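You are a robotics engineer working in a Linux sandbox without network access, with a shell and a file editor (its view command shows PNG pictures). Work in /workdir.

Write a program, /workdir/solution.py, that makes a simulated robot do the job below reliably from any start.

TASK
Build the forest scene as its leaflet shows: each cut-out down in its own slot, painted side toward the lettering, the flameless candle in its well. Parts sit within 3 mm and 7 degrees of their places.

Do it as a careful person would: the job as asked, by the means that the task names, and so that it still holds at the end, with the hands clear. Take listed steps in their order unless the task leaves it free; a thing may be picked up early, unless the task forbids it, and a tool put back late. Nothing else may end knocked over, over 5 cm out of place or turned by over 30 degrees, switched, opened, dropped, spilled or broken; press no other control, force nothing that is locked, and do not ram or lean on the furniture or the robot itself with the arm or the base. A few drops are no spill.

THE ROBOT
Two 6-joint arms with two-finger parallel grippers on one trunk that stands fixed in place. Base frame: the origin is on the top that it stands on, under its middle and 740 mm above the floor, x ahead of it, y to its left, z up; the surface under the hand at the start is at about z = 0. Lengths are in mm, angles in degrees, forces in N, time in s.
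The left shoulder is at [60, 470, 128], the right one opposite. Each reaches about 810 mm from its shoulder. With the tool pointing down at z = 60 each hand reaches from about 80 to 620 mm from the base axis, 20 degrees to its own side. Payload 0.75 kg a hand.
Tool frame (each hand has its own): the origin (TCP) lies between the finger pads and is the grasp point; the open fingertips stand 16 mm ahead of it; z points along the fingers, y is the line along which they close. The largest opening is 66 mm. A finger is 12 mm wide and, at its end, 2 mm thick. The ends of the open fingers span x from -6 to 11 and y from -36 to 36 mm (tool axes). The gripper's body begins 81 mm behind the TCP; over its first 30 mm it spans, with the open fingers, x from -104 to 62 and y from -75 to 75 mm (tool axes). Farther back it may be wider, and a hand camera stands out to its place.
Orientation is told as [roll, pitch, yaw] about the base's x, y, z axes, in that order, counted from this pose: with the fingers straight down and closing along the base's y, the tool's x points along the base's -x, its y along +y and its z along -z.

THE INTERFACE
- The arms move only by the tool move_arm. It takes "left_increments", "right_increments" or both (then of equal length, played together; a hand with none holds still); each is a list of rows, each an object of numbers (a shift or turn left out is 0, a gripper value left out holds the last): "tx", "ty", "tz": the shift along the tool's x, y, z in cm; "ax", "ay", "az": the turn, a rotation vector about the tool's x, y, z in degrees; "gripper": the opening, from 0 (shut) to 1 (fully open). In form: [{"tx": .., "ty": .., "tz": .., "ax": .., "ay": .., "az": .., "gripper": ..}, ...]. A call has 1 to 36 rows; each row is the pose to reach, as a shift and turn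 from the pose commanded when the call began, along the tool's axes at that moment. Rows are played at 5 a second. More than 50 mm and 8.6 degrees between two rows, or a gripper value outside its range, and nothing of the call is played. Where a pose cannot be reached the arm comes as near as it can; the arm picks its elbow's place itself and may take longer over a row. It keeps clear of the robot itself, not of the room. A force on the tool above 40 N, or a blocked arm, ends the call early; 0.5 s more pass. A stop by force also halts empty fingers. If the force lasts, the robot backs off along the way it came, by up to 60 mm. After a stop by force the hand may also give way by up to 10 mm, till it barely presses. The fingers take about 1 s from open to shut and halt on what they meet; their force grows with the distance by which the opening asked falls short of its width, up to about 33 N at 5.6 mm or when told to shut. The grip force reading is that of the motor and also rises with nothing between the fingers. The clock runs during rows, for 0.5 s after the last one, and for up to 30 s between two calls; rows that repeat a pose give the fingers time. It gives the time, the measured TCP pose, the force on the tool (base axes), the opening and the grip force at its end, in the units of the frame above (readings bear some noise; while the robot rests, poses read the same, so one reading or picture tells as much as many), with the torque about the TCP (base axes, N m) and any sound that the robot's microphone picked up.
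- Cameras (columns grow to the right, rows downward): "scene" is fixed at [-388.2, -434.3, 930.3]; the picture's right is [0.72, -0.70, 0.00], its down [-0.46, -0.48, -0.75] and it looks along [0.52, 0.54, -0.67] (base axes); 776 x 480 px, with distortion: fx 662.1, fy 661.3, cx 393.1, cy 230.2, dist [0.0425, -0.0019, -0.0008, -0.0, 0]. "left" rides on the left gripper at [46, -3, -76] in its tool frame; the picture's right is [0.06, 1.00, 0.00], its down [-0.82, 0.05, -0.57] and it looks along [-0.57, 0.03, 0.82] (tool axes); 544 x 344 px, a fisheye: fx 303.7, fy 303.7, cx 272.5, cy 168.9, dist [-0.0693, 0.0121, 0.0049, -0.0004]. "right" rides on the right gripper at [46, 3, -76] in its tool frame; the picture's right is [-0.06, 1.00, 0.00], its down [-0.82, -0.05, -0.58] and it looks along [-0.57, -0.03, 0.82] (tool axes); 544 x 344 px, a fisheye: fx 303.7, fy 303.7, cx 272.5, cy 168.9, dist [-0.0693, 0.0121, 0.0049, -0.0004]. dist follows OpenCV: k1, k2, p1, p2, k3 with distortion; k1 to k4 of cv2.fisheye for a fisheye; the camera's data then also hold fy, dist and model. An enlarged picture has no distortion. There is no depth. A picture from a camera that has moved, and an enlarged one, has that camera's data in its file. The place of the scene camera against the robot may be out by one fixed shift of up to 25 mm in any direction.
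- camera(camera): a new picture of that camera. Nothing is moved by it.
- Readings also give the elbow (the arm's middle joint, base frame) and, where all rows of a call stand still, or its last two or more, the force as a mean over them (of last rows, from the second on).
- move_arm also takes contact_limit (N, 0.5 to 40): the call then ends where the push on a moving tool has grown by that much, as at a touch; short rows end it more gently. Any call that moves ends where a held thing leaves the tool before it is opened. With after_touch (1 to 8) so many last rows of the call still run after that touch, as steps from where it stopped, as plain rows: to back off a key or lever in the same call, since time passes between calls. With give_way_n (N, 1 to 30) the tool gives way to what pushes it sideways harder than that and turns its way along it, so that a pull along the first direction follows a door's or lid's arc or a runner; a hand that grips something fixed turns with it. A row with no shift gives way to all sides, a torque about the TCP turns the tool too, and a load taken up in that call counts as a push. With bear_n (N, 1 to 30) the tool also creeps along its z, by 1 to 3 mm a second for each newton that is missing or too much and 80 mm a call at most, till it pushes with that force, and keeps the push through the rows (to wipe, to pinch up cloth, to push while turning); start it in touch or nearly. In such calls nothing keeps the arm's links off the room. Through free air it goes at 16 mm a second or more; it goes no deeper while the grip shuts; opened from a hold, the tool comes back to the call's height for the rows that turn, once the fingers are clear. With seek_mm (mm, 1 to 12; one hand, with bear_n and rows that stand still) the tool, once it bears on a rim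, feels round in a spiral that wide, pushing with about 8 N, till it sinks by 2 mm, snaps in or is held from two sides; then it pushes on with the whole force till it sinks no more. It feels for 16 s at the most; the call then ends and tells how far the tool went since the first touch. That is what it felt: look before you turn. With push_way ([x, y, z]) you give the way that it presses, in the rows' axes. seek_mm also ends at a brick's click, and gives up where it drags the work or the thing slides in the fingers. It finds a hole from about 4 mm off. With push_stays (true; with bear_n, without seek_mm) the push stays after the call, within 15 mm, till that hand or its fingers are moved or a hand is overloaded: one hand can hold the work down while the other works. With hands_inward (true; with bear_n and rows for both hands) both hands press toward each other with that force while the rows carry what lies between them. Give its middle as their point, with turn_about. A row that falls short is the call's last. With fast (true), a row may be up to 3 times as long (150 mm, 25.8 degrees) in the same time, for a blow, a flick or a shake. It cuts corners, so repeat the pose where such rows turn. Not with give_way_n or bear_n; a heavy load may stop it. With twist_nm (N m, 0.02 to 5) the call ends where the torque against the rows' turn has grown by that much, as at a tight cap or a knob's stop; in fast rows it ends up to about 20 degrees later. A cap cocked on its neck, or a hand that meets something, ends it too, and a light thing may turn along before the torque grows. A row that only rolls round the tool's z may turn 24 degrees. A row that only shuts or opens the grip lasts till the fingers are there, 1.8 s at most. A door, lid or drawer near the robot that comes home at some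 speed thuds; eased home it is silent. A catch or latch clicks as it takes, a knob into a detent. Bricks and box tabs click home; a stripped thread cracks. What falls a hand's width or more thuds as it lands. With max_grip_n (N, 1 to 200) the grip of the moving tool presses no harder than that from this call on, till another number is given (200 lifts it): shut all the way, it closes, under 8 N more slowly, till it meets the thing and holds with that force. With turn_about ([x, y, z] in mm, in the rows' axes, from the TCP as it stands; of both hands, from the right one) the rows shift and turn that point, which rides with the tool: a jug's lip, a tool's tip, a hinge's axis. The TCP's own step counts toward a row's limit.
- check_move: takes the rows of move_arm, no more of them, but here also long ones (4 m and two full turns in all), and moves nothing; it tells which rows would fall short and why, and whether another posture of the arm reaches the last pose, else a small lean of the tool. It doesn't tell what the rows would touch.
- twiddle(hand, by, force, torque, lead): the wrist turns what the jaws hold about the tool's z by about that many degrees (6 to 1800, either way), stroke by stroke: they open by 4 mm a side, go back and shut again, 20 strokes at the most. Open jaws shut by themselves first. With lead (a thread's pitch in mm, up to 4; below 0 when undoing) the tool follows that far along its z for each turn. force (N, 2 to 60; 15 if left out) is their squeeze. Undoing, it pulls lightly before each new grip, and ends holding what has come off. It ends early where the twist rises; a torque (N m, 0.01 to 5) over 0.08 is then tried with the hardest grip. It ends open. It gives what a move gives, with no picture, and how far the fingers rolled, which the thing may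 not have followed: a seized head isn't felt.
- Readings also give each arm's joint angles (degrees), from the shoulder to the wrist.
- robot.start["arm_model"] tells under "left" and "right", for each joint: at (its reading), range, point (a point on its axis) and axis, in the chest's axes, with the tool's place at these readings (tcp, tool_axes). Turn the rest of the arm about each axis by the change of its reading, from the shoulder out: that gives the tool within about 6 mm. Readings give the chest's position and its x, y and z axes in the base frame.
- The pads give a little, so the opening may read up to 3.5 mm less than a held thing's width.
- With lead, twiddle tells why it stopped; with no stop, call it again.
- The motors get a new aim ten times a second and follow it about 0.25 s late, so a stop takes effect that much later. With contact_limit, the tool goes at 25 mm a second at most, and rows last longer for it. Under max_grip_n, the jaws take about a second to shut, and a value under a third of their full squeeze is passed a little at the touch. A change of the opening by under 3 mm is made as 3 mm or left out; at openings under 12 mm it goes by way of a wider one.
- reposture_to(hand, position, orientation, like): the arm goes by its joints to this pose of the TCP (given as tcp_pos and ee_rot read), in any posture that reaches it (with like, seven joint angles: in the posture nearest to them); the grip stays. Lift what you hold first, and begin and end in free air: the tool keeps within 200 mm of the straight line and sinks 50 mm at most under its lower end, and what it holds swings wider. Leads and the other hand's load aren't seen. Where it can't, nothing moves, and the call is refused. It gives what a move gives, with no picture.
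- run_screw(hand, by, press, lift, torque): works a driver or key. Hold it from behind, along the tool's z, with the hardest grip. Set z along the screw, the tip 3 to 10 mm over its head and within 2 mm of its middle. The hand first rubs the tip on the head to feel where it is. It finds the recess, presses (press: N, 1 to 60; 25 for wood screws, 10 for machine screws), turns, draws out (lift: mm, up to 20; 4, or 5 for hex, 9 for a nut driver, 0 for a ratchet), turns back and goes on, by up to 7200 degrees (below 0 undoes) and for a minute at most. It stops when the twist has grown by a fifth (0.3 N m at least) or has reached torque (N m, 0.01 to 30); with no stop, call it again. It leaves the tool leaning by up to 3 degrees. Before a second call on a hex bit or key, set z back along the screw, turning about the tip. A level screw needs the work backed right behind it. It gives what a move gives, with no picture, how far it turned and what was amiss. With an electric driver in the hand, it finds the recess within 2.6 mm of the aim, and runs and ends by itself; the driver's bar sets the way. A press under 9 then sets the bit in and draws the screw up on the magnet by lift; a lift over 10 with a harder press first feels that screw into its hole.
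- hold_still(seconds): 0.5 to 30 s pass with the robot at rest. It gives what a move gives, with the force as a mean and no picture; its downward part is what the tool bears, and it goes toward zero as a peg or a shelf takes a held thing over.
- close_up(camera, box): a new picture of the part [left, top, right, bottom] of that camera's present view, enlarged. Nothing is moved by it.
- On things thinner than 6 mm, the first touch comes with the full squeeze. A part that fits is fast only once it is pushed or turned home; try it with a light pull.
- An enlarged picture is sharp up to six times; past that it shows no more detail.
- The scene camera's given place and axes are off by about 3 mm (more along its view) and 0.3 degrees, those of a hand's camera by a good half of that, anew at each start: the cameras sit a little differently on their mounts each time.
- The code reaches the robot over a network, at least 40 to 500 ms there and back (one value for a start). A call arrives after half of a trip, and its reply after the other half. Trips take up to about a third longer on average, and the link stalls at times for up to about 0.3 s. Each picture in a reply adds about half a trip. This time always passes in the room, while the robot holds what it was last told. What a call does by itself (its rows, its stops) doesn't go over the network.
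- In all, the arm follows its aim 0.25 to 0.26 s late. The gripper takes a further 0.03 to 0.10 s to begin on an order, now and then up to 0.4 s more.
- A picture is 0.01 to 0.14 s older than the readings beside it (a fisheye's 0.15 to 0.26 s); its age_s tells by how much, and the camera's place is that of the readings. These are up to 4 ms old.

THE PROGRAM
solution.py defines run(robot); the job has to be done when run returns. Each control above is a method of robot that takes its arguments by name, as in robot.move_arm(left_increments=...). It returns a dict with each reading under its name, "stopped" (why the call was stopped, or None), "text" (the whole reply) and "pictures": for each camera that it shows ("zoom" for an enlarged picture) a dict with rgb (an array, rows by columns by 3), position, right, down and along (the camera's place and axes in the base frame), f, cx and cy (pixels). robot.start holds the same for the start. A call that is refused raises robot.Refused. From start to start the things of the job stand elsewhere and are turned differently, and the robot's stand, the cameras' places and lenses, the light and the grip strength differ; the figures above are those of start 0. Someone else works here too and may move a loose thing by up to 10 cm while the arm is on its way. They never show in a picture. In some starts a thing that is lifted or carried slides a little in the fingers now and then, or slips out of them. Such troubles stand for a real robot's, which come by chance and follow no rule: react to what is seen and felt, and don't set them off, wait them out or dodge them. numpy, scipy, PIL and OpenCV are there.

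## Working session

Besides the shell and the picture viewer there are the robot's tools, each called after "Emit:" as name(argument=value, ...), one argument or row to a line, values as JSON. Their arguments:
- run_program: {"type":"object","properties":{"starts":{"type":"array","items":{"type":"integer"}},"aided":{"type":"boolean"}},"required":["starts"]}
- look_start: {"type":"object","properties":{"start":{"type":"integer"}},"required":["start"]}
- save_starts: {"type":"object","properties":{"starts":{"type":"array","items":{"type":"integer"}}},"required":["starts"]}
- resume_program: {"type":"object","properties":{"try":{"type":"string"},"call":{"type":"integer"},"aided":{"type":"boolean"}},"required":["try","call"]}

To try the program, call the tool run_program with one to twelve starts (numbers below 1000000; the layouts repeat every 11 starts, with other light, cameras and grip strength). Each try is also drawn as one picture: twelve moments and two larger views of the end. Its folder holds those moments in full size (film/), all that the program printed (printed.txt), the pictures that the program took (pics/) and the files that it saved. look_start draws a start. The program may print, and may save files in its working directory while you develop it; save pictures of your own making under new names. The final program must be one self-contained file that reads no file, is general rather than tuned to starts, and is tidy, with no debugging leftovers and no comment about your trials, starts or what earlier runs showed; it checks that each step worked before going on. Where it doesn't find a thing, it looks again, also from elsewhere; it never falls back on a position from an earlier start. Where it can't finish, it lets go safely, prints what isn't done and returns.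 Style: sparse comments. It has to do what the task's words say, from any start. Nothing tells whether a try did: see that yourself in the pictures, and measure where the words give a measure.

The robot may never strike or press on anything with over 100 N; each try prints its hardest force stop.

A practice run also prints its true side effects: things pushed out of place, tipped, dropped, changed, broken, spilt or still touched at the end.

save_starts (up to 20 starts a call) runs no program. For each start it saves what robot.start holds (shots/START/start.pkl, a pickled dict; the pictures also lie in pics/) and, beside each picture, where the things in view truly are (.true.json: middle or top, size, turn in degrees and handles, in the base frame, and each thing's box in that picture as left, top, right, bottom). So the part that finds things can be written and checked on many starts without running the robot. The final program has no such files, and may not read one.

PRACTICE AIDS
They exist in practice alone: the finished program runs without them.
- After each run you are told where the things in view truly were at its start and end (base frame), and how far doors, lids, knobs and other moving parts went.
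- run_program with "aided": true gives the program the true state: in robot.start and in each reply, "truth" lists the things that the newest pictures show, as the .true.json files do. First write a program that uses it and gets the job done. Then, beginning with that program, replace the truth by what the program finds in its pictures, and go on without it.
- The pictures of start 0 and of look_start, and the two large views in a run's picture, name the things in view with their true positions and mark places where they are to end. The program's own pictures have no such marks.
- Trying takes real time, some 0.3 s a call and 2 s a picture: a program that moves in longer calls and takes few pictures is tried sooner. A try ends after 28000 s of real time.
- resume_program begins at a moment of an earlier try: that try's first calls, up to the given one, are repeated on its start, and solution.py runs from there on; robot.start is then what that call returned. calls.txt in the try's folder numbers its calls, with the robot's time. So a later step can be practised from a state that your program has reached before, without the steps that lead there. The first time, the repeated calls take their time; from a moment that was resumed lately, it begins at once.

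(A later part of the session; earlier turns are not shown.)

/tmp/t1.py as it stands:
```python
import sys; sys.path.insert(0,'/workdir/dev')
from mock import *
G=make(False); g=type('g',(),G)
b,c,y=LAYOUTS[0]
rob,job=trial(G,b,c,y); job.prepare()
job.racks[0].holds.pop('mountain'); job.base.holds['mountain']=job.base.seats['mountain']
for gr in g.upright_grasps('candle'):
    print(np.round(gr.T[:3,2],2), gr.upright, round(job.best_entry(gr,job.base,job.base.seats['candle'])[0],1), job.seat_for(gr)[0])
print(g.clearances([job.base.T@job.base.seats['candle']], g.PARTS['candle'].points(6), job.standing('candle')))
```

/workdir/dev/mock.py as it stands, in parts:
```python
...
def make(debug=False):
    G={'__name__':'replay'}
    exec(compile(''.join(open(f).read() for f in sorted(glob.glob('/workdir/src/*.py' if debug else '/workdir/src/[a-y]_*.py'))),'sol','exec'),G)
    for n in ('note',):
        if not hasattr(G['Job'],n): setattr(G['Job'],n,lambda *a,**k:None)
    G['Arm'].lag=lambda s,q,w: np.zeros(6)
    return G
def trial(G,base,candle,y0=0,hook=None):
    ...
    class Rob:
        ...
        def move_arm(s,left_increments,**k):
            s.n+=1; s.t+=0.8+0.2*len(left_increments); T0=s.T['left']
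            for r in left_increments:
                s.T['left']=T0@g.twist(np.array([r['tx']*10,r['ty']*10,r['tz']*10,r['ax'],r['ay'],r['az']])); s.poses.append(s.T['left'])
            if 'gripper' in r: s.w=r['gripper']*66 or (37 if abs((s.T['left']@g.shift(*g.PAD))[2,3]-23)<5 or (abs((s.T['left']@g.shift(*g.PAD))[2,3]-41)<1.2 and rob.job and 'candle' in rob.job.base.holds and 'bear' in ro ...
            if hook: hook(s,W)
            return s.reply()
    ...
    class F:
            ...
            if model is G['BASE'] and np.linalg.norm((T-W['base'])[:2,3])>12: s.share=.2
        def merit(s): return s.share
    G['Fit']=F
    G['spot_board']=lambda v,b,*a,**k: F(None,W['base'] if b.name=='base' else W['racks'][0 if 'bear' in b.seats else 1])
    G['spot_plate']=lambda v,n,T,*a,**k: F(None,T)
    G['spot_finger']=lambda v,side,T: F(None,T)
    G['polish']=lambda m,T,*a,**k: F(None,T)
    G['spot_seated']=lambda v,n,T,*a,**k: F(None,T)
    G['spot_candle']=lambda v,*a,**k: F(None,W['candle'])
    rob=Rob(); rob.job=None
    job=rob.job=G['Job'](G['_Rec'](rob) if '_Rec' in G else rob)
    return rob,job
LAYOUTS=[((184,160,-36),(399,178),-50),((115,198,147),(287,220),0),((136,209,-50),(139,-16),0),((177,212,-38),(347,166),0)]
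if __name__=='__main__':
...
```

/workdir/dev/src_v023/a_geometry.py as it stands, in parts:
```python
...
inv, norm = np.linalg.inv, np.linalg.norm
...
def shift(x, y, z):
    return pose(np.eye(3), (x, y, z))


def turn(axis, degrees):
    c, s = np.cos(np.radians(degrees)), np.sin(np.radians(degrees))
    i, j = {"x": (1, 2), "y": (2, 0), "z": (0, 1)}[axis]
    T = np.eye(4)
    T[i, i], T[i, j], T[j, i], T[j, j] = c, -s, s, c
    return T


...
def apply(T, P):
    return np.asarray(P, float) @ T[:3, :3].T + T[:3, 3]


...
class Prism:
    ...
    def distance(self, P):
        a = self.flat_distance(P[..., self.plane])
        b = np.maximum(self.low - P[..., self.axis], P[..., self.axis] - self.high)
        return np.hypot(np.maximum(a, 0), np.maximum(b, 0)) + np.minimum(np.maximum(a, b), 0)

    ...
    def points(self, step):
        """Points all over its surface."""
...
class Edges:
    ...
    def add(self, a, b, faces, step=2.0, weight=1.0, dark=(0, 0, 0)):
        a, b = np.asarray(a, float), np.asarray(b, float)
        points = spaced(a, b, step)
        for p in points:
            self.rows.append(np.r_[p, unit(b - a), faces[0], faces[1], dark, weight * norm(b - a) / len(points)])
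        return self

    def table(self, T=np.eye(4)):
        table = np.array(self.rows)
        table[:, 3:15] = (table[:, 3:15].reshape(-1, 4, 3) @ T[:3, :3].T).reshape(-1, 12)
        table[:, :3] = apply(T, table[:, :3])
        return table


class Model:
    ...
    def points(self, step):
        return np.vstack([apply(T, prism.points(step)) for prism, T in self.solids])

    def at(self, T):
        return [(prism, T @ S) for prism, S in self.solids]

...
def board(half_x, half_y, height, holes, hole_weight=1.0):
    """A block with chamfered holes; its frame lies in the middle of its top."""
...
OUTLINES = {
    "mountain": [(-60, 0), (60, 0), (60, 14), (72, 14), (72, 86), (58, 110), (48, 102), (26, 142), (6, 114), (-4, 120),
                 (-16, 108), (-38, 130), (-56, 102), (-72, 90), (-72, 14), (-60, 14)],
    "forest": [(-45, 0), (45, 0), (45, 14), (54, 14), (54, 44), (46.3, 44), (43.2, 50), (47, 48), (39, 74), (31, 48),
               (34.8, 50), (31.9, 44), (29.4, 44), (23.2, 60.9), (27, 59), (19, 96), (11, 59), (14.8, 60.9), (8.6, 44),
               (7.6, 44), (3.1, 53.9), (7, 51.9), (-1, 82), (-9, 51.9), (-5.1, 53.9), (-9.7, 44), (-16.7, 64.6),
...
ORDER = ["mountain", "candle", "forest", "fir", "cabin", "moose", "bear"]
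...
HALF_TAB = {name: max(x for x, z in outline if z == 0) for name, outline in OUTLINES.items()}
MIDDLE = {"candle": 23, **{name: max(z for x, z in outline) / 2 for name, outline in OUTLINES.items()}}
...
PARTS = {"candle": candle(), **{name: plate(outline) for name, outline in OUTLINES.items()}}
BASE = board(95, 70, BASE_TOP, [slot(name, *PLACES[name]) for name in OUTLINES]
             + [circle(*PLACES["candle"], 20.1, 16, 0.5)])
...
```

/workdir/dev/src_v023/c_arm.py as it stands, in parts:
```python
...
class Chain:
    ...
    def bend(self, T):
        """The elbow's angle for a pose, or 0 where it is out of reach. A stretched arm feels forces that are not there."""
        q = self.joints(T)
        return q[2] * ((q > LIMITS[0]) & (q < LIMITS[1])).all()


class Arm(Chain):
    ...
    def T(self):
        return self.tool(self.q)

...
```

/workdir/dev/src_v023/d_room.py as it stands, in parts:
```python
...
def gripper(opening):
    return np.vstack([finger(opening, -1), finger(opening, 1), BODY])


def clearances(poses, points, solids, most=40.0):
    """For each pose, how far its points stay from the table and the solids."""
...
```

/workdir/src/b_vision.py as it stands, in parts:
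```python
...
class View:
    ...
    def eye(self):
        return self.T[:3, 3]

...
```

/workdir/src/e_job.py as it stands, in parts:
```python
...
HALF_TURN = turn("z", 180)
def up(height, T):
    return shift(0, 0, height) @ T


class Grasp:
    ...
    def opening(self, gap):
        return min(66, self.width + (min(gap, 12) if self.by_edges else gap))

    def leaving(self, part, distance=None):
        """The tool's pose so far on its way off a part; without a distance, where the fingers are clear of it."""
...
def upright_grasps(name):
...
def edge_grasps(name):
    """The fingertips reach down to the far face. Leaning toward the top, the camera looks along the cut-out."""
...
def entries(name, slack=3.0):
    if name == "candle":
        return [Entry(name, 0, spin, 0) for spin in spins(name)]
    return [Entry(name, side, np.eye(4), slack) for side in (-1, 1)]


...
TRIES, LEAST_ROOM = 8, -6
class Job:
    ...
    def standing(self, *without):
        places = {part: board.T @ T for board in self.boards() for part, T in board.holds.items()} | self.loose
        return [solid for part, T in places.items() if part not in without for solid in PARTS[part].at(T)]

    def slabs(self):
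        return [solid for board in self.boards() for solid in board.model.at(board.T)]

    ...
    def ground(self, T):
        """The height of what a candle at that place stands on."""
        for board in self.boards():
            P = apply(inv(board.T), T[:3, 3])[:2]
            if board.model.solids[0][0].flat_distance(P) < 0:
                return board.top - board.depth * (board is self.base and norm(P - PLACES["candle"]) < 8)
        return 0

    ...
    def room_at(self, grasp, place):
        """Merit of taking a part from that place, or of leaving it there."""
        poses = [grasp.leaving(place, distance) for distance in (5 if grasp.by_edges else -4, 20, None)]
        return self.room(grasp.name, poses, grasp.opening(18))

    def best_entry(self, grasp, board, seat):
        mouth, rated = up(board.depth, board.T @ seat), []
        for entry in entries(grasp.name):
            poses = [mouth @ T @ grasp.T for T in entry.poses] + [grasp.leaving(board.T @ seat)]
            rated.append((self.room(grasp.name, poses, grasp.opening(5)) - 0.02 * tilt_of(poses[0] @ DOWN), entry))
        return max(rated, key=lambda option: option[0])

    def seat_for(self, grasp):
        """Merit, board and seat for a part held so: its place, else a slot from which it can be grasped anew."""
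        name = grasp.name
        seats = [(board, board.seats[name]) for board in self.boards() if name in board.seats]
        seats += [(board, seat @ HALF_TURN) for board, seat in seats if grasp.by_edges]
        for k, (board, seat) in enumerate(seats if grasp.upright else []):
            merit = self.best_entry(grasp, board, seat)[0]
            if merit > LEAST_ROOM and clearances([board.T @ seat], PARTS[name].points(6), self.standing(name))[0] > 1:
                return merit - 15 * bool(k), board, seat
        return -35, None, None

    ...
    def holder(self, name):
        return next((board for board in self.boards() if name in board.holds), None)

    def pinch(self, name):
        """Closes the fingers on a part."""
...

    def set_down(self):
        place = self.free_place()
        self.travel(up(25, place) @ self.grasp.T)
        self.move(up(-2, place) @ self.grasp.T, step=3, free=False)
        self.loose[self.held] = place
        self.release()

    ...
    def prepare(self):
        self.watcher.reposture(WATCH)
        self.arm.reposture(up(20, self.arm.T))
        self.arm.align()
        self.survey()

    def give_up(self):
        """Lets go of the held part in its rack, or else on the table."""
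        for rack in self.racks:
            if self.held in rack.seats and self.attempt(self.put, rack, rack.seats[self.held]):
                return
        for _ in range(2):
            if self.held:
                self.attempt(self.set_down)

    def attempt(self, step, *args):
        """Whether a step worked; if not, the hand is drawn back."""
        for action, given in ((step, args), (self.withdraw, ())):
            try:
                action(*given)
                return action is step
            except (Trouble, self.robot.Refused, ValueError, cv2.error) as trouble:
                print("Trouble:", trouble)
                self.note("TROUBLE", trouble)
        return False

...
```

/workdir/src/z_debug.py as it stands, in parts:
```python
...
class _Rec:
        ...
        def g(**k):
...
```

```bash
cd /workdir && grep -n "def room" -A26 dev/src_v023/e_job.py; grep -n "self.poses" dev/src_v023/e_job.py; grep -n "def overhead" -A6 dev/src_v023/e_job.py; cat >> /tmp/t1.py <<'EOF'
gr=g.upright_grasps('candle')[6]; m,e=job.best_entry(gr,job.base,job.base.seats['candle'])
mouth=g.up(12,job.base.T@job.base.seats['candle'])
poses=[mouth@T@gr.T for T in e.poses]+[gr.leaving(job.base.T@job.base.seats['candle'])]
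print(g.clearances(poses,g.gripper(gr.opening(5)),g.FIXTURES+job.standing('candle'),12), g.clearances(poses,g.gripper(gr.opening(5)),job.slabs(),3),[round(job.arm.bend(T)) for T in poses])
EOF
timeout 200 python3 /tmp/t1.py | tail -1
```

```text
241:    def room(self, name, poses, opening):
242-        """Merit of the tool's poses, from the room that they leave."""
243-        bend = min(self.arm.bend(T) for T in poses)
244-        if not bend:
245-            return -np.inf
246-        gap = clearances(poses, gripper(opening), FIXTURES + self.standing(name), 12).min()
247-        floor = clearances(poses, gripper(opening), self.slabs(), 3).min()
248-        return gap * 0.6 + 2 * min(gap - 3, 0) + 3 * min(floor - 1, 0) + 0.15 * min(bend - 50, 0)
249-
250-    def best_entry(self, name, board, grasp):
251-        mouth = up(board.depth, board.T @ board.seats[name])
252-        rated = []
253-        for entry in entries(name):
254-            poses = [mouth @ T @ grasp for T in entry.poses]
255-            rated.append((self.room(name, poses, thickness(name) + 5) - 0.02 * tilt_of(poses[0] @ DOWN), entry))
256-        return max(rated, key=lambda option: option[0])
257-
258-    def choose(self, name, source):
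259-        """The grasp with the most room, both where the part is and where it goes."""
260-        options = []
261-        for grasp, demerit in grasps(name):
262-            steps = (-4, 20, overhead(name, grasp) + 10)
263-            here, spin = max(((self.room(name, [up(h, source @ S @ grasp) for h in steps], thickness(name) + 18), S)
264-                              for S in spins(name)), key=lambda option: option[0])
265-            if here > -np.inf:
266-                outlook = -np.sign(grasp[0, 0] * PLACES[name][0]) * (name != "candle")
267-                options.append((here + self.best_entry(name, self.base, grasp)[0] - demerit - outlook, grasp, spin))
52:        self.poses = [up(h, self.above) for h in (100, 60, 30, 14, 3, -5)] + [self.at_end, self.upright, up(-14, spin)]
33:def overhead(name, grasp):
34-    """How far above a grasp the fingertips are clear of the part."""
35-    return PARTS[name].points(9)[:, 2].max() - apply(grasp, finger(20, 1))[:, 2].min() + 14
36-
37-
38-class Entry:
39-    """A way into a seat, as poses of the part in the seat's mouth.
  1.5         1.04999995 -1.03571429 -2.25      ] [3.  3.  3.  3.  3.  3.  3.  3.  1.8 3. ] [98, 103, 107, 108, 109, 110, 110, 110, 110, 105]
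```

```bash
cd /workdir && cat > /tmp/t1.py <<'EOF'
import sys; sys.path.insert(0,'/workdir/dev')
from mock import *
np.set_printoptions(precision=1,suppress=True,linewidth=200)
G=make(False); g=type('g',(),G)
b,c,y=LAYOUTS[0]
rob,job=trial(G,b,c,y); job.prepare()
job.racks[0].holds.pop('mountain'); job.base.holds['mountain']=job.base.seats['mountain']
for k in (2,4,6,8,10):
  gr=g.upright_grasps('candle')[k]
  mouth=g.up(12,job.base.T@job.base.seats['candle'])
  for e in g.entries('candle')[::3]:
    poses=[mouth@T@gr.T for T in e.poses]+[gr.leaving(job.base.T@job.base.seats['candle'])]
    print(k,g.clearances(poses,g.gripper(gr.opening(5)),g.FIXTURES+job.standing('candle'),12), g.clearances(poses,g.gripper(gr.opening(5)),job.slabs(),3).min().round(1),min(round(job.arm.bend(T)) for T in poses))
EOF
timeout 200 python3 /tmp/t1.py; sed -n 38,62p dev/src_v023/e_job.py
```

```text
2 [11.8 -2.2 -2.2 -2.2 -2.2 -2.2 -2.2 -2.2 -2.2 -2.2] 1.4 121
2 [12.   1.8  0.1  0.1  0.1  0.1  0.1  0.1 -2.4 -2.2] 1.4 106
2 [12.  12.  12.  12.  12.  12.  12.  12.  12.  -2.2] 1.4 87
2 [12.   9.7  8.5  8.5  8.5  8.5  8.5  8.5  8.5 -2.2] 1.4 73
2 [12.   1.2 -2.  -2.  -2.2 -2.2 -2.2 -2.2 -2.2 -2.2] 1.4 74
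2 [12.  -2.3 -3.  -3.  -3.  -3.  -3.  -3.  -3.  -2.2] 1.4 89
2 [12.  -2.1 -2.8 -2.8 -2.8 -2.8 -2.8 -2.8 -2.8 -2.2] 1.4 108
2 [12.   1.8 -1.9 -3.  -3.  -3.  -3.  -3.  -3.  -2.2] 1.4 122
4 [12.  -1.4 -2.2 -2.2 -2.2 -2.2 -2.2 -2.2 -2.2 -2.2] 1.3 109
4 [12.  -0.6 -2.4 -2.4 -2.4 -2.4 -2.4 -2.6 -2.7 -2.2] 1.3 102
4 [12.  12.  12.  12.  12.  12.  12.  11.4  7.6 -2.2] 1.3 92
4 [12.   9.7  5.1  2.9  1.4  1.2  1.2  1.2  1.  -2.2] 1.3 85
4 [12.   1.  -2.  -2.2 -2.2 -2.2 -2.2 -2.2 -2.2 -2.2] 1.3 86
4 [12.  -1.8 -2.5 -3.  -3.  -3.  -3.  -3.  -3.  -2.2] 1.3 93
4 [12.   0.1 -2.1 -2.1 -2.1 -2.4 -2.4 -2.4 -2.4 -2.2] 1.3 103
4 [12.   6.9 -2.6 -2.8 -2.9 -2.9 -2.9 -2.9 -3.  -2.2] 1.3 109
6 [12.  -0.2 -2.2 -2.2 -2.2 -2.2 -2.2 -2.2 -2.2 -2.2] 1.8 97
6 [12.  -2.6 -2.7 -2.7 -2.9 -2.9 -2.9 -2.9 -2.9 -2.2] 1.8 97
6 [12.   6.3  3.5  1.5  1.5  1.5  1.5  1.  -1.  -2.2] 1.8 98
6 [12.   8.6 -0.8 -2.9 -2.9 -2.9 -2.9 -2.9 -2.9 -2.2] 1.8 98
6 [12.  -1.2 -2.2 -2.2 -2.2 -2.2 -2.2 -2.2 -2.2 -2.2] 1.8 98
6 [12.  -2.7 -2.8 -2.8 -2.8 -2.8 -2.8 -2.8 -2.8 -2.2] 1.8 98
6 [12.  11.   7.4  2.5  2.5  0.2  0.2 -0.7 -2.5 -2.2] 1.8 97
6 [12.   9.5  2.5 -2.  -2.1 -2.3 -2.3 -2.3 -2.3 -2.2] 1.8 97
8 [12.  -0.7 -2.  -2.2 -2.2 -2.2 -2.2 -2.2 -2.2 -2. ] 1.4 84
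8 [12.  -2.3 -3.  -3.  -3.  -3.  -3.  -3.  -3.  -2. ] 1.4 93
8 [12.  -1.1 -2.  -2.  -2.  -2.3 -2.3 -2.3 -2.3 -2. ] 1.4 93
8 [12.   3.5 -2.7 -2.7 -2.7 -2.7 -2.7 -2.7 -2.7 -2. ] 1.4 93
8 [12.  -2.  -2.2 -2.2 -2.2 -2.2 -2.2 -2.2 -2.2 -2. ] 1.4 93
8 [12.  -0.8 -2.5 -2.5 -3.  -3.  -3.  -3.  -3.  -2. ] 1.4 93
8 [12.  12.  12.  12.  12.   8.9  8.9  8.5  4.1 -2. ] 1.4 91
8 [12.   9.8  7.6  7.5  6.2  3.5  3.5  3.   0.4 -2. ] 1.4 84
10 [12.   1.5 -2.  -2.  -2.  -2.2 -2.2 -2.2 -2.2 -2. ] 1.7 73
10 [12.  -2.5 -2.9 -2.9 -2.9 -2.9 -2.9 -2.9 -2.9 -2. ] 1.7 80
10 [ 8.4 -3.  -3.  -3.  -3.  -3.  -3.  -3.  -3.  -2. ] 1.7 80
10 [12.  -0.7 -2.9 -2.9 -2.9 -2.9 -2.9 -2.9 -2.9 -2. ] 1.7 80
10 [ 7.4 -2.2 -2.2 -2.2 -2.2 -2.2 -2.2 -2.2 -2.2 -2. ] 1.7 80
10 [12.   4.9  3.7  3.7  3.7 -1.  -1.  -1.8 -3.  -2. ] 1.7 80
10 [12. 12. 12. 12. 12. 12. 12. 12. 12. -2.] 1.7 80
10 [12.   9.4  9.1  1.3 -2.  -2.  -2.  -2.  -2.  -2. ] 1.7 72
class Entry:
    """A way into a seat, as poses of the part in the seat's mouth.

    A cut-out dips one corner of its tab into the slot, slides up to that end and only then is set upright,
    so that it need not be placed exactly along the slot. The tip is the frame of that corner.
    """

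    def __init__(self, name, side, spin, slack):
        half = side * HALF_TAB.get(name, 0)
        tilt = side * np.degrees(np.arcsin(min(0.23, 5 / max(abs(half), 1))))
        self.tip = inv(spin) @ shift(half, 0, 0) @ turn("y", -tilt)
        self.above = shift(half - side * (slack + 0.5), 0, 0) @ inv(self.tip)
        self.at_end = shift(half + side * slack, 0, -5) @ inv(self.tip)
        self.upright = shift(side * (slack - 0.5), 0, -6) @ spin
        self.poses = [up(h, self.above) for h in (100, 60, 30, 14, 3, -5)] + [self.at_end, self.upright, up(-14, spin)]


def entries(name, slack=3.0):
    if name == "candle":
        return [Entry(name, 0, spin, 0) for spin in spins(name)]
    return [Entry(name, side, np.eye(4), slack) for side in (-1, 1)]


def about_pad(hold, loose):
    """A prior for a held part that may shift by so much at the pads and turn by so much about them."""
```

```bash
cd /workdir && python3 - <<'EOF'
p='src/e_job.py'; s=open(p).read()
s=s.replace("""            poses = [mouth @ T @ grasp.T for T in entry.poses] + [grasp.leaving(board.T @ seat)]
""","""            poses = [mouth @ T @ grasp.T for T in entry.poses] + [grasp.leaving(mouth @ entry.poses[-1])]
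""")
open(p,'w').write(s)
p='dev/mock.py'; s=open(p).read()
a=s.index("            if 'gripper' in r: s.w="); b=s.index("\n",a)
s=s[:a]+"            if 'gripper' in r: s.w=r['gripper']*66 or s.grasp.width-.8"+s[b:]
s=s.replace("""    G['spot_candle']=lambda v,*a,**k: F(None,W['candle'])
""","""    G['spot_candle']=lambda v,*a,**k: F(None,W['candle'])
    G['spot_fallen']=lambda v,n,*a,**k: F(None,W[n])
""")
s=s.replace("""    return rob,job
""","""    ch=job.choose
    def choose(*a):
        c=ch(*a); rob.grasp=c[0]; return c
    job.choose=choose; job.W=W
    return rob,job
""")
open(p,'w').write(s)
EOF
(ulimit -v 3000000; timeout 400 python3 dev/mock.py 2>&1 | tail -10)
```

```text
The forest scene is built.
(184, 160, -36) ok 7 135 470 9.9
The forest scene is built.
(115, 198, 147) ok 7 125 403 10.5
The forest scene is built.
(136, 209, -50) ok 7 131 449 10.2
The forest scene is built.
(177, 212, -38) ok 7 134 465 10.4
```

```bash
cd /workdir && (ulimit -v 3000000; export OMP_NUM_THREADS=1 OPENBLAS_NUM_THREADS=1; timeout 500 python3 dev/mc.py 1 22 > /tmp/mc1.txt 2>&1 & timeout 500 python3 dev/mc.py 2 22 100 > /tmp/mc2.txt 2>&1; wait); cat /tmp/mc1.txt; echo; cat /tmp/mc2.txt
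```

```text
[110 190 100] [298 290] 0 mou 20 can 14 for 5 fir 7 cab 13 moo 15 bea 2 | 
[147 124  51] [367 135] -50 mou 20 can 14 for 5 fir 7 cab 13 moo 12 bea 2 | 
[ 152  168 -127] [358 178] -50 mou 20 can 14 for 5 fir 7 cab 13 moo 11 bea 2 | 
[ 183  162 -151] [368 263] 0 mou 20 can 14 for 5 fir 6 cab 13 moo 11 bea 2 | 
[109 161 -43] [330 164] -50 mou 20 can 13 for 4 fir 7 cab 13 moo 12 bea 2 | 
[125 125 -87] [341 185] -50 mou 20 can 14 for 4 fir 7 cab 12 moo 12 bea 2 | 
[168 149  31] [364 199] -50 mou 20 can 14 for 5 fir 7 cab 13 moo 12 bea 2 | 
[201 200 105] [340 137] 0 mou 20 can 14 for 5 fir 7 cab 13 moo 12 bea 2 | 
[119 213  93] [224 158] 0 mou 20 can 14 for 5 fir 7 cab 13 moo 12 bea 2 | 
[106 182  14] [344 104] -50 mou 20 can 14 for 5 fir 7 cab 13 moo 12 bea 2 | 
[ 174  138 -132] [133 -66] -50 mou 20 can 14 for 5 fir 7 cab 13 moo 11 bea 2 | 
[146 181 163] [351 172] -50 mou 20 can 14 for 5 fir 7 cab 13 moo 12 bea 2 | 
[ 115  145 -173] [144 -46] -50 mou 20 can 14 for 5 fir 7 cab 13 moo 11 bea 2 | 
[107 179  44] [154 -96] -50 mou 20 can 14 for 5 fir 7 cab 13 moo 12 bea 2 | 
[ 115  122 -156] [400 160] -50 mou 20 can 14 for 5 fir 7 cab 11 moo 11 bea 2 | 
[ 104  191 -163] [ 140 -112] 0 mou 20 can 14 for 5 fir 6 cab 13 moo 11 bea 2 | 
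[103 203 113] [388 169] 0 mou 20 can 14 for 5 fir 7 cab 13 moo 10 bea 2 | 
[ 128  196 -102] [213 110] 0 mou 20 can 13 for 4 fir 6 cab 13 moo 12 bea 2 | 
[ 116  189 -166] [147 -49] 0 mou 20 can 14 for 5 fir 6 cab 13 moo 11 bea 2 | 
[148 201  51] [283 268] 0 mou 20 can 14 for 5 fir 6 cab 13 moo 12 bea 2 | 
[131 173  19] [ 389 -149] 0 mou 20 can 7 for 5 fir 6 cab 13 moo 12 bea 2 | 
[103 203 157] [382 193] 0 mou 20 can 13 for 5 fir 7 cab 13 moo 12 bea 2 | 

[145 210 -24] [314  53] -50 mou 20 can 14 for 4 fir 7 cab 13 moo 12 bea 2 | 
[113 170 141] [298 248] 0 mou 20 can 14 for 5 fir 7 cab 13 moo 12 bea 2 | 
[ 95 200 171] [292 218] 0 mou 20 can 14 for 5 fir 7 cab 13 moo 11 bea 2 | 
[ 79 186  37] [ 153 -140] 0 mou 20 can 14 for 5 fir 6 cab 13 moo 12 bea 2 | 
[204 199   1] [392 210] -50 mou 20 can 14 for 4 fir 7 cab 13 moo 12 bea 2 | 
[ 82 146 -98] [320 116] -50 mou 20 can 7 for 4 fir 7 cab 12 moo 12 bea 2 | 
[221 194 -65] [134  37] 0 mou 20 can 14 for 4 fir 6 cab 12 moo 12 bea 2 | 
[121 154  61] [382 266] 0 mou 20 can 12 for 5 fir 6 cab 13 moo 12 bea 2 | 
[171 196  56] [ 183 -140] 0 mou 20 can 14 for 5 fir 6 cab 13 moo 12 bea 2 | 
[113 170  -3] [140  -1] -50 mou 20 can 14 for 5 fir 7 cab 13 moo 12 bea 2 | 
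[ 177  203 -136] [356 180] 0 mou 20 can 13 for 5 fir 6 cab 13 moo 11 bea 2 | 
[130 202 150] [387  81] -50 mou 20 can 14 for 5 fir 7 cab 13 moo 12 bea 2 | 
[ 71 217 126] [343 168] 0 mou 20 can 14 for 5 fir 7 cab 13 moo 12 bea 2 | 
[157 144 168] [365  98] -50 mou 20 can 13 for 5 fir 7 cab 13 moo 11 bea 2 | 
[141  96  40] [363 169] -50 mou 20 can 14 for 5 fir 7 cab 13 moo 12 bea 2 | 
[ 65 198  40] [390 149] 0 mou 20 can 14 for 5 fir 6 cab 13 moo 12 bea 2 | 
[ 90 144  96] [160 303] 0 mou 20 can 14 for 5 fir 7 cab 13 moo 10 bea 2 | 
[ 74 141 112] [304 225] -50 mou 20 can 12 for 5 fir 7 cab 13 moo 6 bea 2 | 
[118 256 128] [311 139] 0 mou 20 can 14 for 5 fir 7 cab 10 moo 10 bea 2 | 
[ 74 207 -38] [365 263] 0 mou 20 can 13 for 4 fir 6 cab 13 moo 12 bea 2 | 
[ 54 245 173] [307 134] 0 mou 20 can 14 for 5 fir 6 cab 13 moo 11 bea 2 | 
[173 155 -73] [ 124 -105] -50 mou 20 can 12 for 4 fir 7 cab 12 moo 12 bea 2 | 
```

```bash
cd /workdir && cat > dev/mc_fall.py <<'EOF'
import sys; sys.path.insert(0,'/workdir/dev')
from mock import *
import io,contextlib
G=make(False); g=type('g',(),G); rng=np.random.default_rng(int(sys.argv[1]))
for k in range(int(sys.argv[2])):
    y0=rng.choice([0,-50])
    racks=[g.shift(290,400+y0,16)@g.turn('z',-90),g.shift(290,y0,16)@g.turn('z',-90)]
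    while True:
        b=(rng.uniform(98,204),rng.uniform(150,214)+y0*.6,rng.uniform(-180,180)); c=(rng.uniform(120,410),rng.uniform(-150,330))
        B=g.shift(b[0],b[1],30)@g.turn('z',b[2])
        other=g.FIXTURES+[s for m,T in zip(g.RACK_BOARDS,racks) for s in m.at(T)]
        P=g.BASE.points(6); P=P[P[:,2]>-22]
        if g.clearances([B],P,other)[0]>4 and g.clearances([g.shift(*c,12)],g.PARTS['candle'].points(6)*[1,1,.1],other+g.BASE.at(B))[0]>11: break
    rob,job=trial(G,b,c,y0); job.prepare()
    name=rng.choice([n for n in g.ORDER if n!='candle'])
    for n in g.ORDER[:g.ORDER.index(name)+1]:
        if job.holder(n): del job.holder(n).holds[n]
        if n!=name: job.base.holds[n]=job.base.seats[n]; job.done.add(n)
    face=rng.choice([-1,1]); pts=g.PARTS[name].points(5)
    while True:
        xy=rng.uniform((130,0),(380,400)); z=job.ground(g.shift(*xy,0))
        T=g.shift(*xy,z+3.2)@g.turn('z',rng.uniform(0,360))@g.turn('x',90*face)@g.shift(0,0,-g.MIDDLE[name])
        if g.clearances([T],pts,g.FIXTURES+job.slabs()+job.standing())[0]>0: break
    job.W[name]=T; job.last_seen[name]=T
    ev=[]; t=time.process_time()
    def wrap(n):
        f=getattr(job,n)
        def w(*a):
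            r=f(*a)
            if n=='pinch': ev.append(f"pinch({'E' if job.grasp.by_edges else 'F'}{np.degrees(np.arccos(-job.grasp.T[2,2])):.0f})")
            elif n=='put': ev.append('put-'+a[0].name+('' if a[1][0,0]>0 else '-rev'))
            else: ev.append(n)
            return r
        setattr(job,n,w)
    for n in ('pinch','put','set_down'): wrap(n)
    f=io.StringIO()
    with contextlib.redirect_stdout(f):
        for _ in range(5):
            job.attempt(job.build,name)
            if name in job.done: break
    print(f'{name:8s}',np.round(xy).astype(int),f'z{z:.0f} face {face:2d}','OK ' if name in job.done else 'FAIL',*ev,f'cpu {time.process_time()-t:.0f}',sorted(set(f.getvalue().strip().split('\n'))),flush=True)
EOF
(ulimit -v 3000000; export OMP_NUM_THREADS=1 OPENBLAS_NUM_THREADS=1; timeout 500 python3 dev/mc_fall.py 1 20 > /tmp/mc1.txt 2>&1 & timeout 500 python3 dev/mc_fall.py 2 20 > /tmp/mc2.txt 2>&1; wait); cat /tmp/mc1.txt /tmp/mc2.txt
```

```text
cabin    [259  46] z16 face -1 FAIL pinch(E90) set_down pinch(E90) set_down pinch(E90) set_down pinch(E90) set_down pinch(E90) set_down cpu 17 ['']
moose    [340 204] z0 face -1 OK  pinch(E48) put-rack pinch(F0) put-base cpu 2 ['']
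moose    [277 336] z16 face  1 OK  pinch(E90) set_down pinch(E48) put-base-rev pinch(F9) put-rack pinch(F0) put-base cpu 5 ['']
fir      [373 310] z16 face -1 OK  pinch(E90) set_down pinch(E48) put-rack pinch(F9) put-base cpu 4 ['']
moose    [322 210] z0 face  1 OK  pinch(E90) set_down pinch(E48) put-base-rev pinch(F18) put-rack pinch(F0) put-base cpu 7 ['']
forest   [288 145] z0 face  1 FAIL pinch(E110) set_down pinch(E48) put-base-rev cpu 4 ['Trouble: there is no room to grasp the forest']
mountain [299 228] z0 face -1 OK  pinch(E90) set_down pinch(E48) put-base cpu 1 ['']
fir      [341 376] z16 face  1 OK  pinch(E48) put-rack-rev pinch(F0) put-base cpu 1 ['']
mountain [163 155] z30 face -1 FAIL pinch(E90) cpu 2 ['Trouble: there is no free place for the mountain']
bear     [298 277] z0 face -1 OK  pinch(E110) set_down pinch(E48) put-rack-rev pinch(F0) put-base cpu 5 ['']
mountain [265  85] z30 face  1 OK  pinch(E48) put-base cpu 0 ['']
cabin    [361 266] z0 face  1 FAIL pinch(E90) set_down pinch(E90) set_down pinch(E90) set_down pinch(E90) set_down pinch(E90) set_down cpu 13 ['']
fir      [338 143] z0 face -1 OK  pinch(E40) put-rack pinch(F0) put-base cpu 2 ['']
fir      [309 223] z0 face -1 OK  pinch(E90) set_down pinch(E48) put-base cpu 3 ['']
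bear     [311 322] z16 face  1 OK  pinch(E48) put-rack pinch(F0) put-base cpu 1 ['']
cabin    [282 291] z16 face -1 FAIL pinch(E90) set_down pinch(E90) set_down pinch(E90) set_down pinch(E90) set_down pinch(E90) set_down cpu 18 ['']
forest   [261 217] z0 face -1 OK  pinch(E90) set_down pinch(E48) put-base cpu 3 ['']
mountain [185 141] z30 face  1 OK  pinch(E48) put-base cpu 0 ['']
forest   [380 190] z0 face  1 FAIL pinch(E110) set_down pinch(E48) put-base-rev cpu 2 ['Trouble: there is no room to grasp the forest']
bear     [375 147] z0 face  1 OK  pinch(E90) set_down pinch(E48) put-rack pinch(F0) put-base cpu 6 ['']
forest   [297 169] z0 face  1 FAIL cpu 1 ['Trouble: there is no room to grasp the forest']
fir      [300 340] z16 face  1 OK  pinch(E90) set_down pinch(E48) put-rack-rev pinch(F0) put-base cpu 4 ['']
fir      [337 199] z0 face -1 OK  pinch(E90) set_down pinch(E48) put-base cpu 3 ['']
cabin    [244 359] z16 face  1 OK  pinch(E48) put-base-rev pinch(F18) put-base cpu 2 ['']
fir      [285 202] z0 face  1 OK  pinch(E48) put-rack-rev pinch(F0) put-base cpu 2 ['']
fir      [326   5] z16 face  1 OK  pinch(E90) set_down pinch(E48) put-rack-rev pinch(F0) put-base cpu 5 ['']
mountain [284  34] z16 face -1 OK  pinch(E48) put-base cpu 0 ['']
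moose    [328 162] z0 face  1 OK  pinch(E40) put-rack pinch(F0) put-base cpu 2 ['']
cabin    [372 378] z16 face -1 FAIL pinch(E90) set_down pinch(E90) set_down pinch(E90) set_down pinch(E90) set_down pinch(E90) set_down cpu 20 ['']
mountain [191 187] z30 face  1 OK  pinch(E48) put-rack-rev pinch(F0) put-base cpu 1 ['']
forest   [363 141] z0 face  1 FAIL pinch(E90) set_down pinch(E48) put-base-rev cpu 3 ['Trouble: there is no room to grasp the forest']
moose    [339 140] z0 face -1 FAIL pinch(E90) set_down pinch(E40) put-base cpu 9 ['Trouble: there is no free way for the hand']
mountain [156 185] z30 face -1 OK  pinch(E48) put-rack pinch(F0) put-base cpu 1 ['']
fir      [368 311] z16 face  1 OK  pinch(E90) set_down pinch(E48) put-rack-rev pinch(F0) put-base cpu 4 ['']
moose    [153 292] z0 face  1 FAIL cpu 2 ['Trouble: there is no room to grasp the moose']
bear     [349  81] z0 face -1 OK  pinch(E90) set_down pinch(E48) put-rack pinch(F9) put-base cpu 5 ['']
cabin    [142 258] z30 face -1 OK  pinch(E48) put-base cpu 0 ['']
forest   [339 266] z0 face -1 OK  pinch(E48) put-base cpu 0 ['']
cabin    [351 244] z0 face -1 FAIL pinch(E90) set_down pinch(E90) set_down pinch(E90) set_down pinch(E90) set_down pinch(E90) set_down cpu 16 ['']
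fir      [322 217] z0 face  1 OK  pinch(E90) set_down pinch(E48) put-rack-rev pinch(F0) put-base cpu 6 ['']
```

```bash
cd /workdir && cat > /tmp/t2.py <<'EOF'
import sys; sys.path.insert(0,'/workdir/dev')
from mock import *
np.set_printoptions(precision=1,suppress=True,linewidth=200)
G=make(False); g=type('g',(),G)
b,c,y=LAYOUTS[0]
rob,job=trial(G,b,c,y); job.prepare()
for name in g.OUTLINES:
  for gr in g.edge_grasps(name)[:2]:
    best=[]
    for a in range(0,360,15):
        T=g.shift(330,620,3)@g.turn('z',a)@g.turn('x',90*-np.sign(gr.T[1,2]))@g.shift(0,0,-g.MIDDLE[name])
        poses=[gr.leaving(T,d) for d in (5,20,None)]
        best.append((job.room_at(gr,T),a,g.clearances(poses,g.gripper(gr.opening(18)),[],40)))
    print(name,max(best,key=lambda x:x[0]), [round(x[0]) if x[0]>-99 else None for x in best])
  if name!='mountain': pass
for n in g.ORDER[:4]:
    if job.holder(n): del job.holder(n).holds[n]
    job.base.holds[n]=job.base.seats[n]
del job.racks[0].holds['cabin']
for gr in g.edge_grasps('cabin'):
    if gr.upright: print([round(job.best_entry(gr,bd,bd.seats['cabin']@S)[0],1) for bd in (job.base,job.racks[0]) for S in (np.eye(4),g.HALF_TURN)])
EOF
timeout 200 python3 /tmp/t2.py
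```

```text
mountain (np.float64(2.7939631036336086), 0, array([ 4.7, 19.7, 40. ])) [3, 3, 3, 3, 3, 3, 3, 3, None, None, 3, 3, 3, 3, 3, -67, None, None, None, None, None, None, -88, -25]
mountain (np.float64(2.8527312139152134), 0, array([ 4.8, 19.8, 40. ])) [3, 3, 3, 3, 3, 3, 3, 3, None, 2, 3, 3, 3, 3, 3, -22, -94, None, None, None, None, None, -67, -11]
forest (np.float64(2.793963103633607), 0, array([ 4.7, 19.7, 40. ])) [3, 3, 3, 3, 3, 3, 3, None, None, None, 3, 3, 3, 3, -14, -72, None, None, None, None, None, None, -8, 3]
forest (np.float64(2.8527312139152134), 0, array([ 4.8, 19.8, 40. ])) [3, 3, 3, 3, 3, 3, 3, 3, None, 3, 3, 3, 3, 3, 3, -26, -78, None, None, None, None, None, 3, 3]
fir (np.float64(2.793963103633607), 0, array([ 4.7, 19.7, 40. ])) [3, 3, 3, 3, 3, 3, 3, None, None, None, 3, 3, 3, 3, 3, -18, -79, None, None, None, None, None, 3, 3]
fir (np.float64(2.8527312139152117), 0, array([ 4.8, 19.8, 40. ])) [3, 3, 3, 3, 3, 3, 3, 3, None, 3, 3, 3, 3, 3, 3, 3, -12, -37, -31, None, None, None, 3, 3]
cabin (np.float64(2.7939631036336046), 0, array([ 4.7, 19.7, 40. ])) [3, 3, 3, 3, 3, 3, 3, None, None, None, 3, 3, 3, 3, 3, 1, -56, -84, -78, None, None, None, 3, 3]
cabin (np.float64(2.8527312139152095), 0, array([ 4.8, 19.8, 40. ])) [3, 3, 3, 3, 3, 3, 3, None, None, 3, 3, 3, 3, 3, 3, 3, 3, -12, -4, None, None, None, 3, 3]
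moose (np.float64(2.7939631036336046), 0, array([ 4.7, 19.7, 40. ])) [3, 3, 3, 3, 3, 3, 3, None, None, None, 3, 3, 3, 3, 3, -27, -93, None, None, None, None, None, 3, 3]
moose (np.float64(2.8527312139152095), 0, array([ 4.8, 19.8, 40. ])) [3, 3, 3, 3, 3, 3, 3, 3, None, 3, 3, 3, 3, 3, 3, 3, -26, -55, -51, None, None, None, 3, 3]
bear (np.float64(2.7939631036336046), 0, array([ 4.7, 19.7, 40. ])) [3, 3, 3, 3, 3, 3, 3, None, None, None, 3, 3, 3, 3, 3, -34, -98, None, None, None, None, None, 3, 3]
bear (np.float64(2.8527312139152095), 0, array([ 4.8, 19.8, 40. ])) [3, 3, 3, 3, 3, 3, 3, 3, None, 3, 3, 3, 3, 3, 3, 3, -31, -57, -50, None, None, None, 3, 3]
[np.float64(6.4), np.float64(-14.1), np.float64(-12.4), np.float64(-137.4)]
[np.float64(6.2), np.float64(-14.5), np.float64(-inf), np.float64(-170.7)]
[np.float64(-14.1), np.float64(6.4), np.float64(-137.4), np.float64(-12.4)]
[np.float64(-14.5), np.float64(6.2), np.float64(-170.7), np.float64(-inf)]
```

View /workdir/start0/pics/000_scene.png

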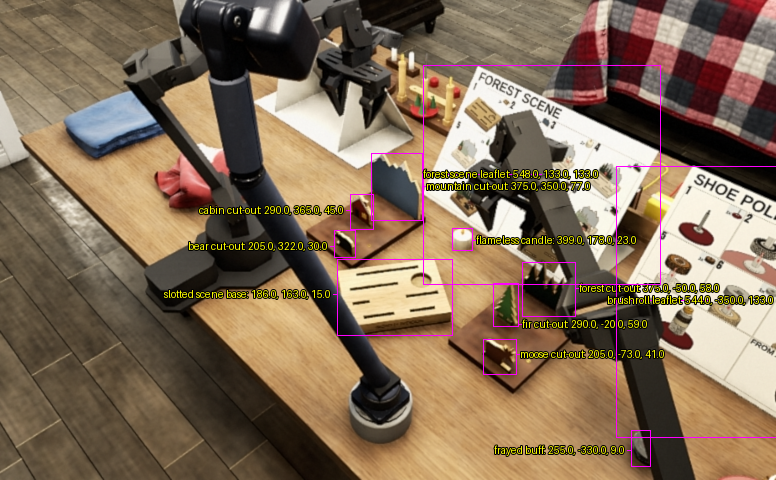

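```bash
cd /workdir && python3 - <<'EOF'
p='src/e_job.py'; s=open(p).read()
a=s.index("    def seat_for(self, grasp):"); b=s.index("    def choose(self, name, source):")
s=s[:a]+'''    def seat_for(self, grasp, final=True):
        """Merit, board and seat for a part held so: its place, else a rack's slot from which it can be grasped anew."""
        name = grasp.name
        seats = [(rack, seat @ way) for rack in self.racks for other, seat in rack.seats.items()
                 if HALF_TAB[other] >= HALF_TAB.get(name, np.inf) for way in (np.eye(4), HALF_TURN)]
        seats.sort(key=lambda option: option[0].T[1, 3], reverse=True)
        for board, seat in [(self.base, self.base.seats[name])] * final + seats if grasp.upright else []:
            if clearances([board.T @ seat], PARTS[name].points(6), self.standing(name))[0] > 1:
                merit = self.best_entry(grasp, board, seat)[0]
                if merit > LEAST_ROOM:
                    return merit - 15 * (board is not self.base), board, seat
        return -35, None, None

'''+s[b:]
s=s.replace("""        seats.sort(key=lambda option: option[0].T[1, 3], reverse=True)
""","")
a=s.index("    def give_up(self):"); b=s.index("    def attempt(self")
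s=s[:a]+'''    def give_up(self):
        """Lets go of the held part in a rack, or else on the table."""
        _, rack, seat = self.seat_for(self.grasp, final=False)
        if rack:
            self.attempt(self.put, rack, seat)
        for _ in range(2):
            if self.held:
                self.attempt(self.set_down)

'''+s[b:]
open(p,'w').write(s)
EOF
(ulimit -v 3000000; export OMP_NUM_THREADS=1 OPENBLAS_NUM_THREADS=1; timeout 550 python3 dev/mc_fall.py 1 30 > /tmp/mc1.txt 2>&1 & timeout 550 python3 dev/mc_fall.py 2 30 > /tmp/mc2.txt 2>&1; wait); cat /tmp/mc1.txt /tmp/mc2.txt | grep -c OK;  cat /tmp/mc1.txt /tmp/mc2.txt | grep -v "OK.*\[''\]"
```

```text
46
cabin    [259  46] z16 face -1 FAIL pinch(E90) set_down pinch(E90) set_down pinch(E90) set_down pinch(E90) set_down pinch(E90) set_down cpu 16 ['']
mountain [163 155] z30 face -1 FAIL pinch(E90) cpu 2 ['Trouble: there is no free place for the mountain']
cabin    [361 266] z0 face  1 FAIL pinch(E90) set_down pinch(E90) set_down pinch(E90) set_down pinch(E90) set_down pinch(E90) set_down cpu 14 ['']
cabin    [282 291] z16 face -1 FAIL pinch(E90) set_down pinch(E90) set_down pinch(E90) set_down pinch(E90) set_down pinch(E90) set_down cpu 17 ['']
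fir      [150  55] z0 face -1 FAIL cpu 1 ['Trouble: there is no room to grasp the fir']
moose    [344 345] z16 face -1 OK  pinch(E48) put-base pinch(F9) cpu 2 ['Trouble: there is no free way for the hand']
cabin    [279 231] z0 face  1 FAIL pinch(E90) set_down pinch(E90) set_down pinch(E90) set_down pinch(E90) set_down pinch(E90) set_down cpu 20 ['']
forest   [297 169] z0 face  1 FAIL cpu 1 ['Trouble: there is no room to grasp the forest']
cabin    [244 359] z16 face  1 FAIL pinch(E90) set_down pinch(E90) set_down pinch(E90) set_down pinch(E90) set_down pinch(E90) set_down cpu 18 ['']
cabin    [372 378] z16 face -1 FAIL pinch(E90) set_down pinch(E90) set_down pinch(E90) set_down pinch(E90) set_down pinch(E90) set_down cpu 20 ['']
moose    [339 140] z0 face -1 FAIL pinch(E90) set_down pinch(E40) put-base cpu 9 ['Trouble: there is no free way for the hand']
moose    [153 292] z0 face  1 FAIL cpu 2 ['Trouble: there is no room to grasp the moose']
cabin    [351 244] z0 face -1 FAIL pinch(E90) set_down pinch(E90) set_down pinch(E90) set_down pinch(E90) set_down pinch(E90) set_down cpu 16 ['']
cabin    [282 339] z16 face -1 FAIL pinch(E90) set_down pinch(E90) set_down pinch(E90) set_down pinch(E90) set_down pinch(E90) set_down cpu 13 ['']
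cabin    [376  49] z16 face  1 FAIL pinch(E90) set_down pinch(E90) set_down pinch(E90) set_down pinch(E90) set_down pinch(E90) set_down cpu 17 ['']
```

```bash
cd /workdir && cat > /tmp/t2.py <<'EOF'
import sys; sys.path.insert(0,'/workdir/dev')
from mock import *
np.set_printoptions(precision=1,suppress=True,linewidth=200)
G=make(False); g=type('g',(),G)
b,c,y=LAYOUTS[1]
rob,job=trial(G,b,c,y); job.prepare()
for n in g.ORDER[:4]:
    if job.holder(n): del job.holder(n).holds[n]
    job.base.holds[n]=job.base.seats[n]
del job.racks[0].holds['cabin']
for gr in g.edge_grasps('cabin')[:2]:
    print(job.seat_for(gr)[:2])
    for bd in job.racks:
      for o,S in bd.seats.items():
        for W in (np.eye(4),g.HALF_TURN):
            m,e=job.best_entry(gr,bd,S@W)
            mouth=g.up(bd.depth,bd.T@S@W)
            poses=[mouth@T@gr.T for T in e.poses]+[gr.leaving(mouth@e.poses[-1])]
            print(o,round(m,1),g.clearances(poses,g.gripper(gr.opening(5)),g.FIXTURES+job.standing('cabin'),12), g.clearances(poses,g.gripper(gr.opening(5)),job.slabs(),3).min().round(1),[round(job.arm.bend(T)) for T in poses])
    break
EOF
timeout 200 python3 /tmp/t2.py
```

```text
(np.float64(1.0710840396126744), <replay.Board object at 0x7f4fa8a338c0>)
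mountain -14.3 [12.  12.  12.  12.   4.5  2.6  2.8 -0.2 -2.9  8. ] 3.0 [139, 144, 148, 149, 150, 151, 150, 153, 154, 161]
mountain -202.5 [-47.7 -59.3 -67.3 -70.1 -74.1 -75.2 -75.2 -74.6 -75.  -72. ] 3.0 [80, 84, 86, 87, 88, 88, 88, 90, 90, 77]
cabin -inf [ -2.  -21.5 -21.5 -21.5 -21.5 -21.5 -24.4 -17.7 -15.9 -35.9] 3.0 [153, 160, 164, 167, 0, 0, 0, 168, 0, 0]
cabin -137.4 [ 12.   12.    4.   -2.1  -6.2  -9.1  -9.1  -9.6 -12.6 -50.2] 3.0 [103, 107, 109, 110, 111, 111, 111, 113, 113, 103]
bear -inf [  2.8 -22.  -27.6 -27.6 -27.6 -27.6 -29.3 -25.5 -24.2 -45.5] 3.0 [154, 162, 167, 0, 0, 0, 0, 0, 0, 168]
bear -11.9 [12.  12.  12.   7.2  1.6  1.2 -1.9  1.  -0.1 12. ] 3.0 [122, 126, 129, 130, 130, 131, 131, 129, 130, 121]
forest -14.3 [12.  12.  12.  11.4  3.9  1.5  2.5 -2.9 -2.9  1.6] 3.0 [78, 82, 85, 86, 86, 87, 88, 79, 79, 83]
forest -inf [-47.2 -58.9 -66.8 -69.9 -73.6 -75.8 -75.8 -74.4 -74.8 -72.2] 3.0 [0, 0, 0, 0, 0, 0, 0, 0, 0, 0]
fir -12.4 [12.  12.  12.  12.  12.  12.  12.   5.1  2.4 -2.1] 3.0 [93, 97, 100, 101, 101, 102, 103, 95, 95, 96]
fir -inf [ 12.   12.    4.5  -1.6  -5.7  -8.7  -8.7  -9.3 -12.3 -50. ] 3.0 [0, 0, 0, 0, 0, 0, 0, 43, 45, 0]
moose -113.8 [ 12.   11.6  -4.3 -12.3 -16.2 -21.8 -21.6 -22.8 -24.9 -41.1] 3.0 [82, 86, 88, 89, 90, 90, 92, 83, 82, 82]
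moose -14.8 [12.  12.   4.4 -0.8 -1.8 -1.7 -2.2 -0.1  3.5 12. ] 3.0 [50, 56, 59, 60, 61, 61, 64, 51, 50, 35]
```

```bash
cd /workdir && cat >> /tmp/t2.py <<'EOF'
bd=job.racks[0]; m,e=job.best_entry(gr,bd,bd.seats['mountain']); mouth=g.up(bd.depth,bd.T@bd.seats['mountain'])
T=mouth@e.poses[-1]@gr.T; print(T)
P=g.apply(T,g.gripper(gr.opening(5)))
for pr,S in g.FIXTURES+job.standing('cabin'):
    d=pr.distance(g.apply(g.inv(S),P)); k=d.argmin()
    if d[k]<15: print(d[k],P[k],g.gripper(gr.opening(5))[k],S[:3,3])
print(P[:,2].min())
EOF
timeout 200 python3 /tmp/t2.py | tail -8
```

```text
moose -113.8 [ 12.   11.6  -4.3 -12.3 -16.2 -21.8 -21.6 -22.8 -24.9 -41.1] 3.0 [82, 86, 88, 89, 90, 90, 92, 83, 82, 82]
moose -14.8 [12.  12.   4.4 -0.8 -1.8 -1.7 -2.2 -0.1  3.5 12. ] 3.0 [50, 56, 59, 60, 61, 61, 64, 51, 50, 35]
[[  0.8  -0.    0.6 360.8]
 [ -0.   -1.   -0.  400.1]
 [  0.6   0.   -0.8  36.3]
 [  0.    0.    0.    1. ]]
-2.881319251085074 [205.1 381.2  46. ] [-113.    18.9 -107.5] [205.  370.1   6. ]
22.759195280760864
```

```bash
cd /workdir && python3 - <<'EOF'
p='src/e_job.py'; s=open(p).read()
a=s.index("        seats = [(rack, seat @ way) for rack"); b=s.index("        for board, seat in [(self.base")
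s=s[:a]+'''        spare = {other: HALF_TAB[other] - HALF_TAB.get(name, np.inf) for other in OUTLINES}
        seats = [(rack, seat @ shift(x, 0, 0) @ way) for rack in self.racks for other, seat in rack.seats.items()
                 if spare[other] >= 0 for x in {-spare[other], spare[other]} for way in (np.eye(4), HALF_TURN)]
'''+s[b:]
open(p,'w').write(s)
p='dev/mc_fall.py'; s=open(p).read()
s=s.replace("    ev=[]; t=","    if len(sys.argv)>3 and k!=int(sys.argv[3]): continue\n    if len(sys.argv)>3: job.attempt=lambda f,*a: f(*a)\n    ev=[]; t=").replace("print(f'{name:8s}'","print(sys.argv[1],k,f'{name:8s}'")
open(p,'w').write(s)
EOF
(ulimit -v 3000000; export OMP_NUM_THREADS=1 OPENBLAS_NUM_THREADS=1; timeout 550 python3 dev/mc_fall.py 1 30 > /tmp/mc1.txt 2>&1 & timeout 550 python3 dev/mc_fall.py 2 30 > /tmp/mc2.txt 2>&1; wait); cat /tmp/mc1.txt /tmp/mc2.txt | grep -c OK;  cat /tmp/mc1.txt /tmp/mc2.txt | grep -v "OK.*\[''\]"
```

```text
48
1 0 cabin    [259  46] z16 face -1 FAIL pinch(E90) set_down pinch(E90) set_down pinch(E90) set_down pinch(E90) set_down pinch(E90) set_down cpu 16 ['']
1 8 mountain [163 155] z30 face -1 FAIL pinch(E90) cpu 2 ['Trouble: there is no free place for the mountain']
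1 11 cabin    [361 266] z0 face  1 FAIL pinch(E90) set_down pinch(E90) set_down pinch(E90) set_down pinch(E90) set_down pinch(E90) set_down cpu 14 ['']
1 15 cabin    [282 291] z16 face -1 FAIL pinch(E90) set_down pinch(E90) set_down pinch(E90) set_down pinch(E90) set_down pinch(E90) set_down cpu 16 ['']
1 22 fir      [150  55] z0 face -1 FAIL cpu 1 ['Trouble: there is no room to grasp the fir']
1 26 moose    [344 345] z16 face -1 OK  pinch(E48) put-base pinch(F9) cpu 2 ['Trouble: there is no free way for the hand']
2 0 forest   [297 169] z0 face  1 FAIL cpu 1 ['Trouble: there is no room to grasp the forest']
2 8 cabin    [372 378] z16 face -1 FAIL pinch(E90) set_down pinch(E90) set_down pinch(E90) set_down pinch(E90) set_down pinch(E90) set_down cpu 19 ['']
2 11 moose    [339 140] z0 face -1 FAIL pinch(E90) set_down pinch(E40) put-base cpu 9 ['Trouble: there is no free way for the hand']
2 14 moose    [153 292] z0 face  1 FAIL cpu 2 ['Trouble: there is no room to grasp the moose']
2 18 cabin    [351 244] z0 face -1 FAIL pinch(E90) set_down pinch(E90) set_down pinch(E90) set_down pinch(E90) set_down pinch(E90) set_down cpu 16 ['']
2 26 cabin    [282 339] z16 face -1 FAIL pinch(E90) set_down pinch(E90) set_down pinch(E90) set_down pinch(E90) set_down pinch(E90) set_down cpu 12 ['']
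2 29 cabin    [376  49] z16 face  1 FAIL pinch(E90) set_down pinch(E90) set_down pinch(E90) set_down pinch(E90) set_down pinch(E90) set_down cpu 16 ['']
```

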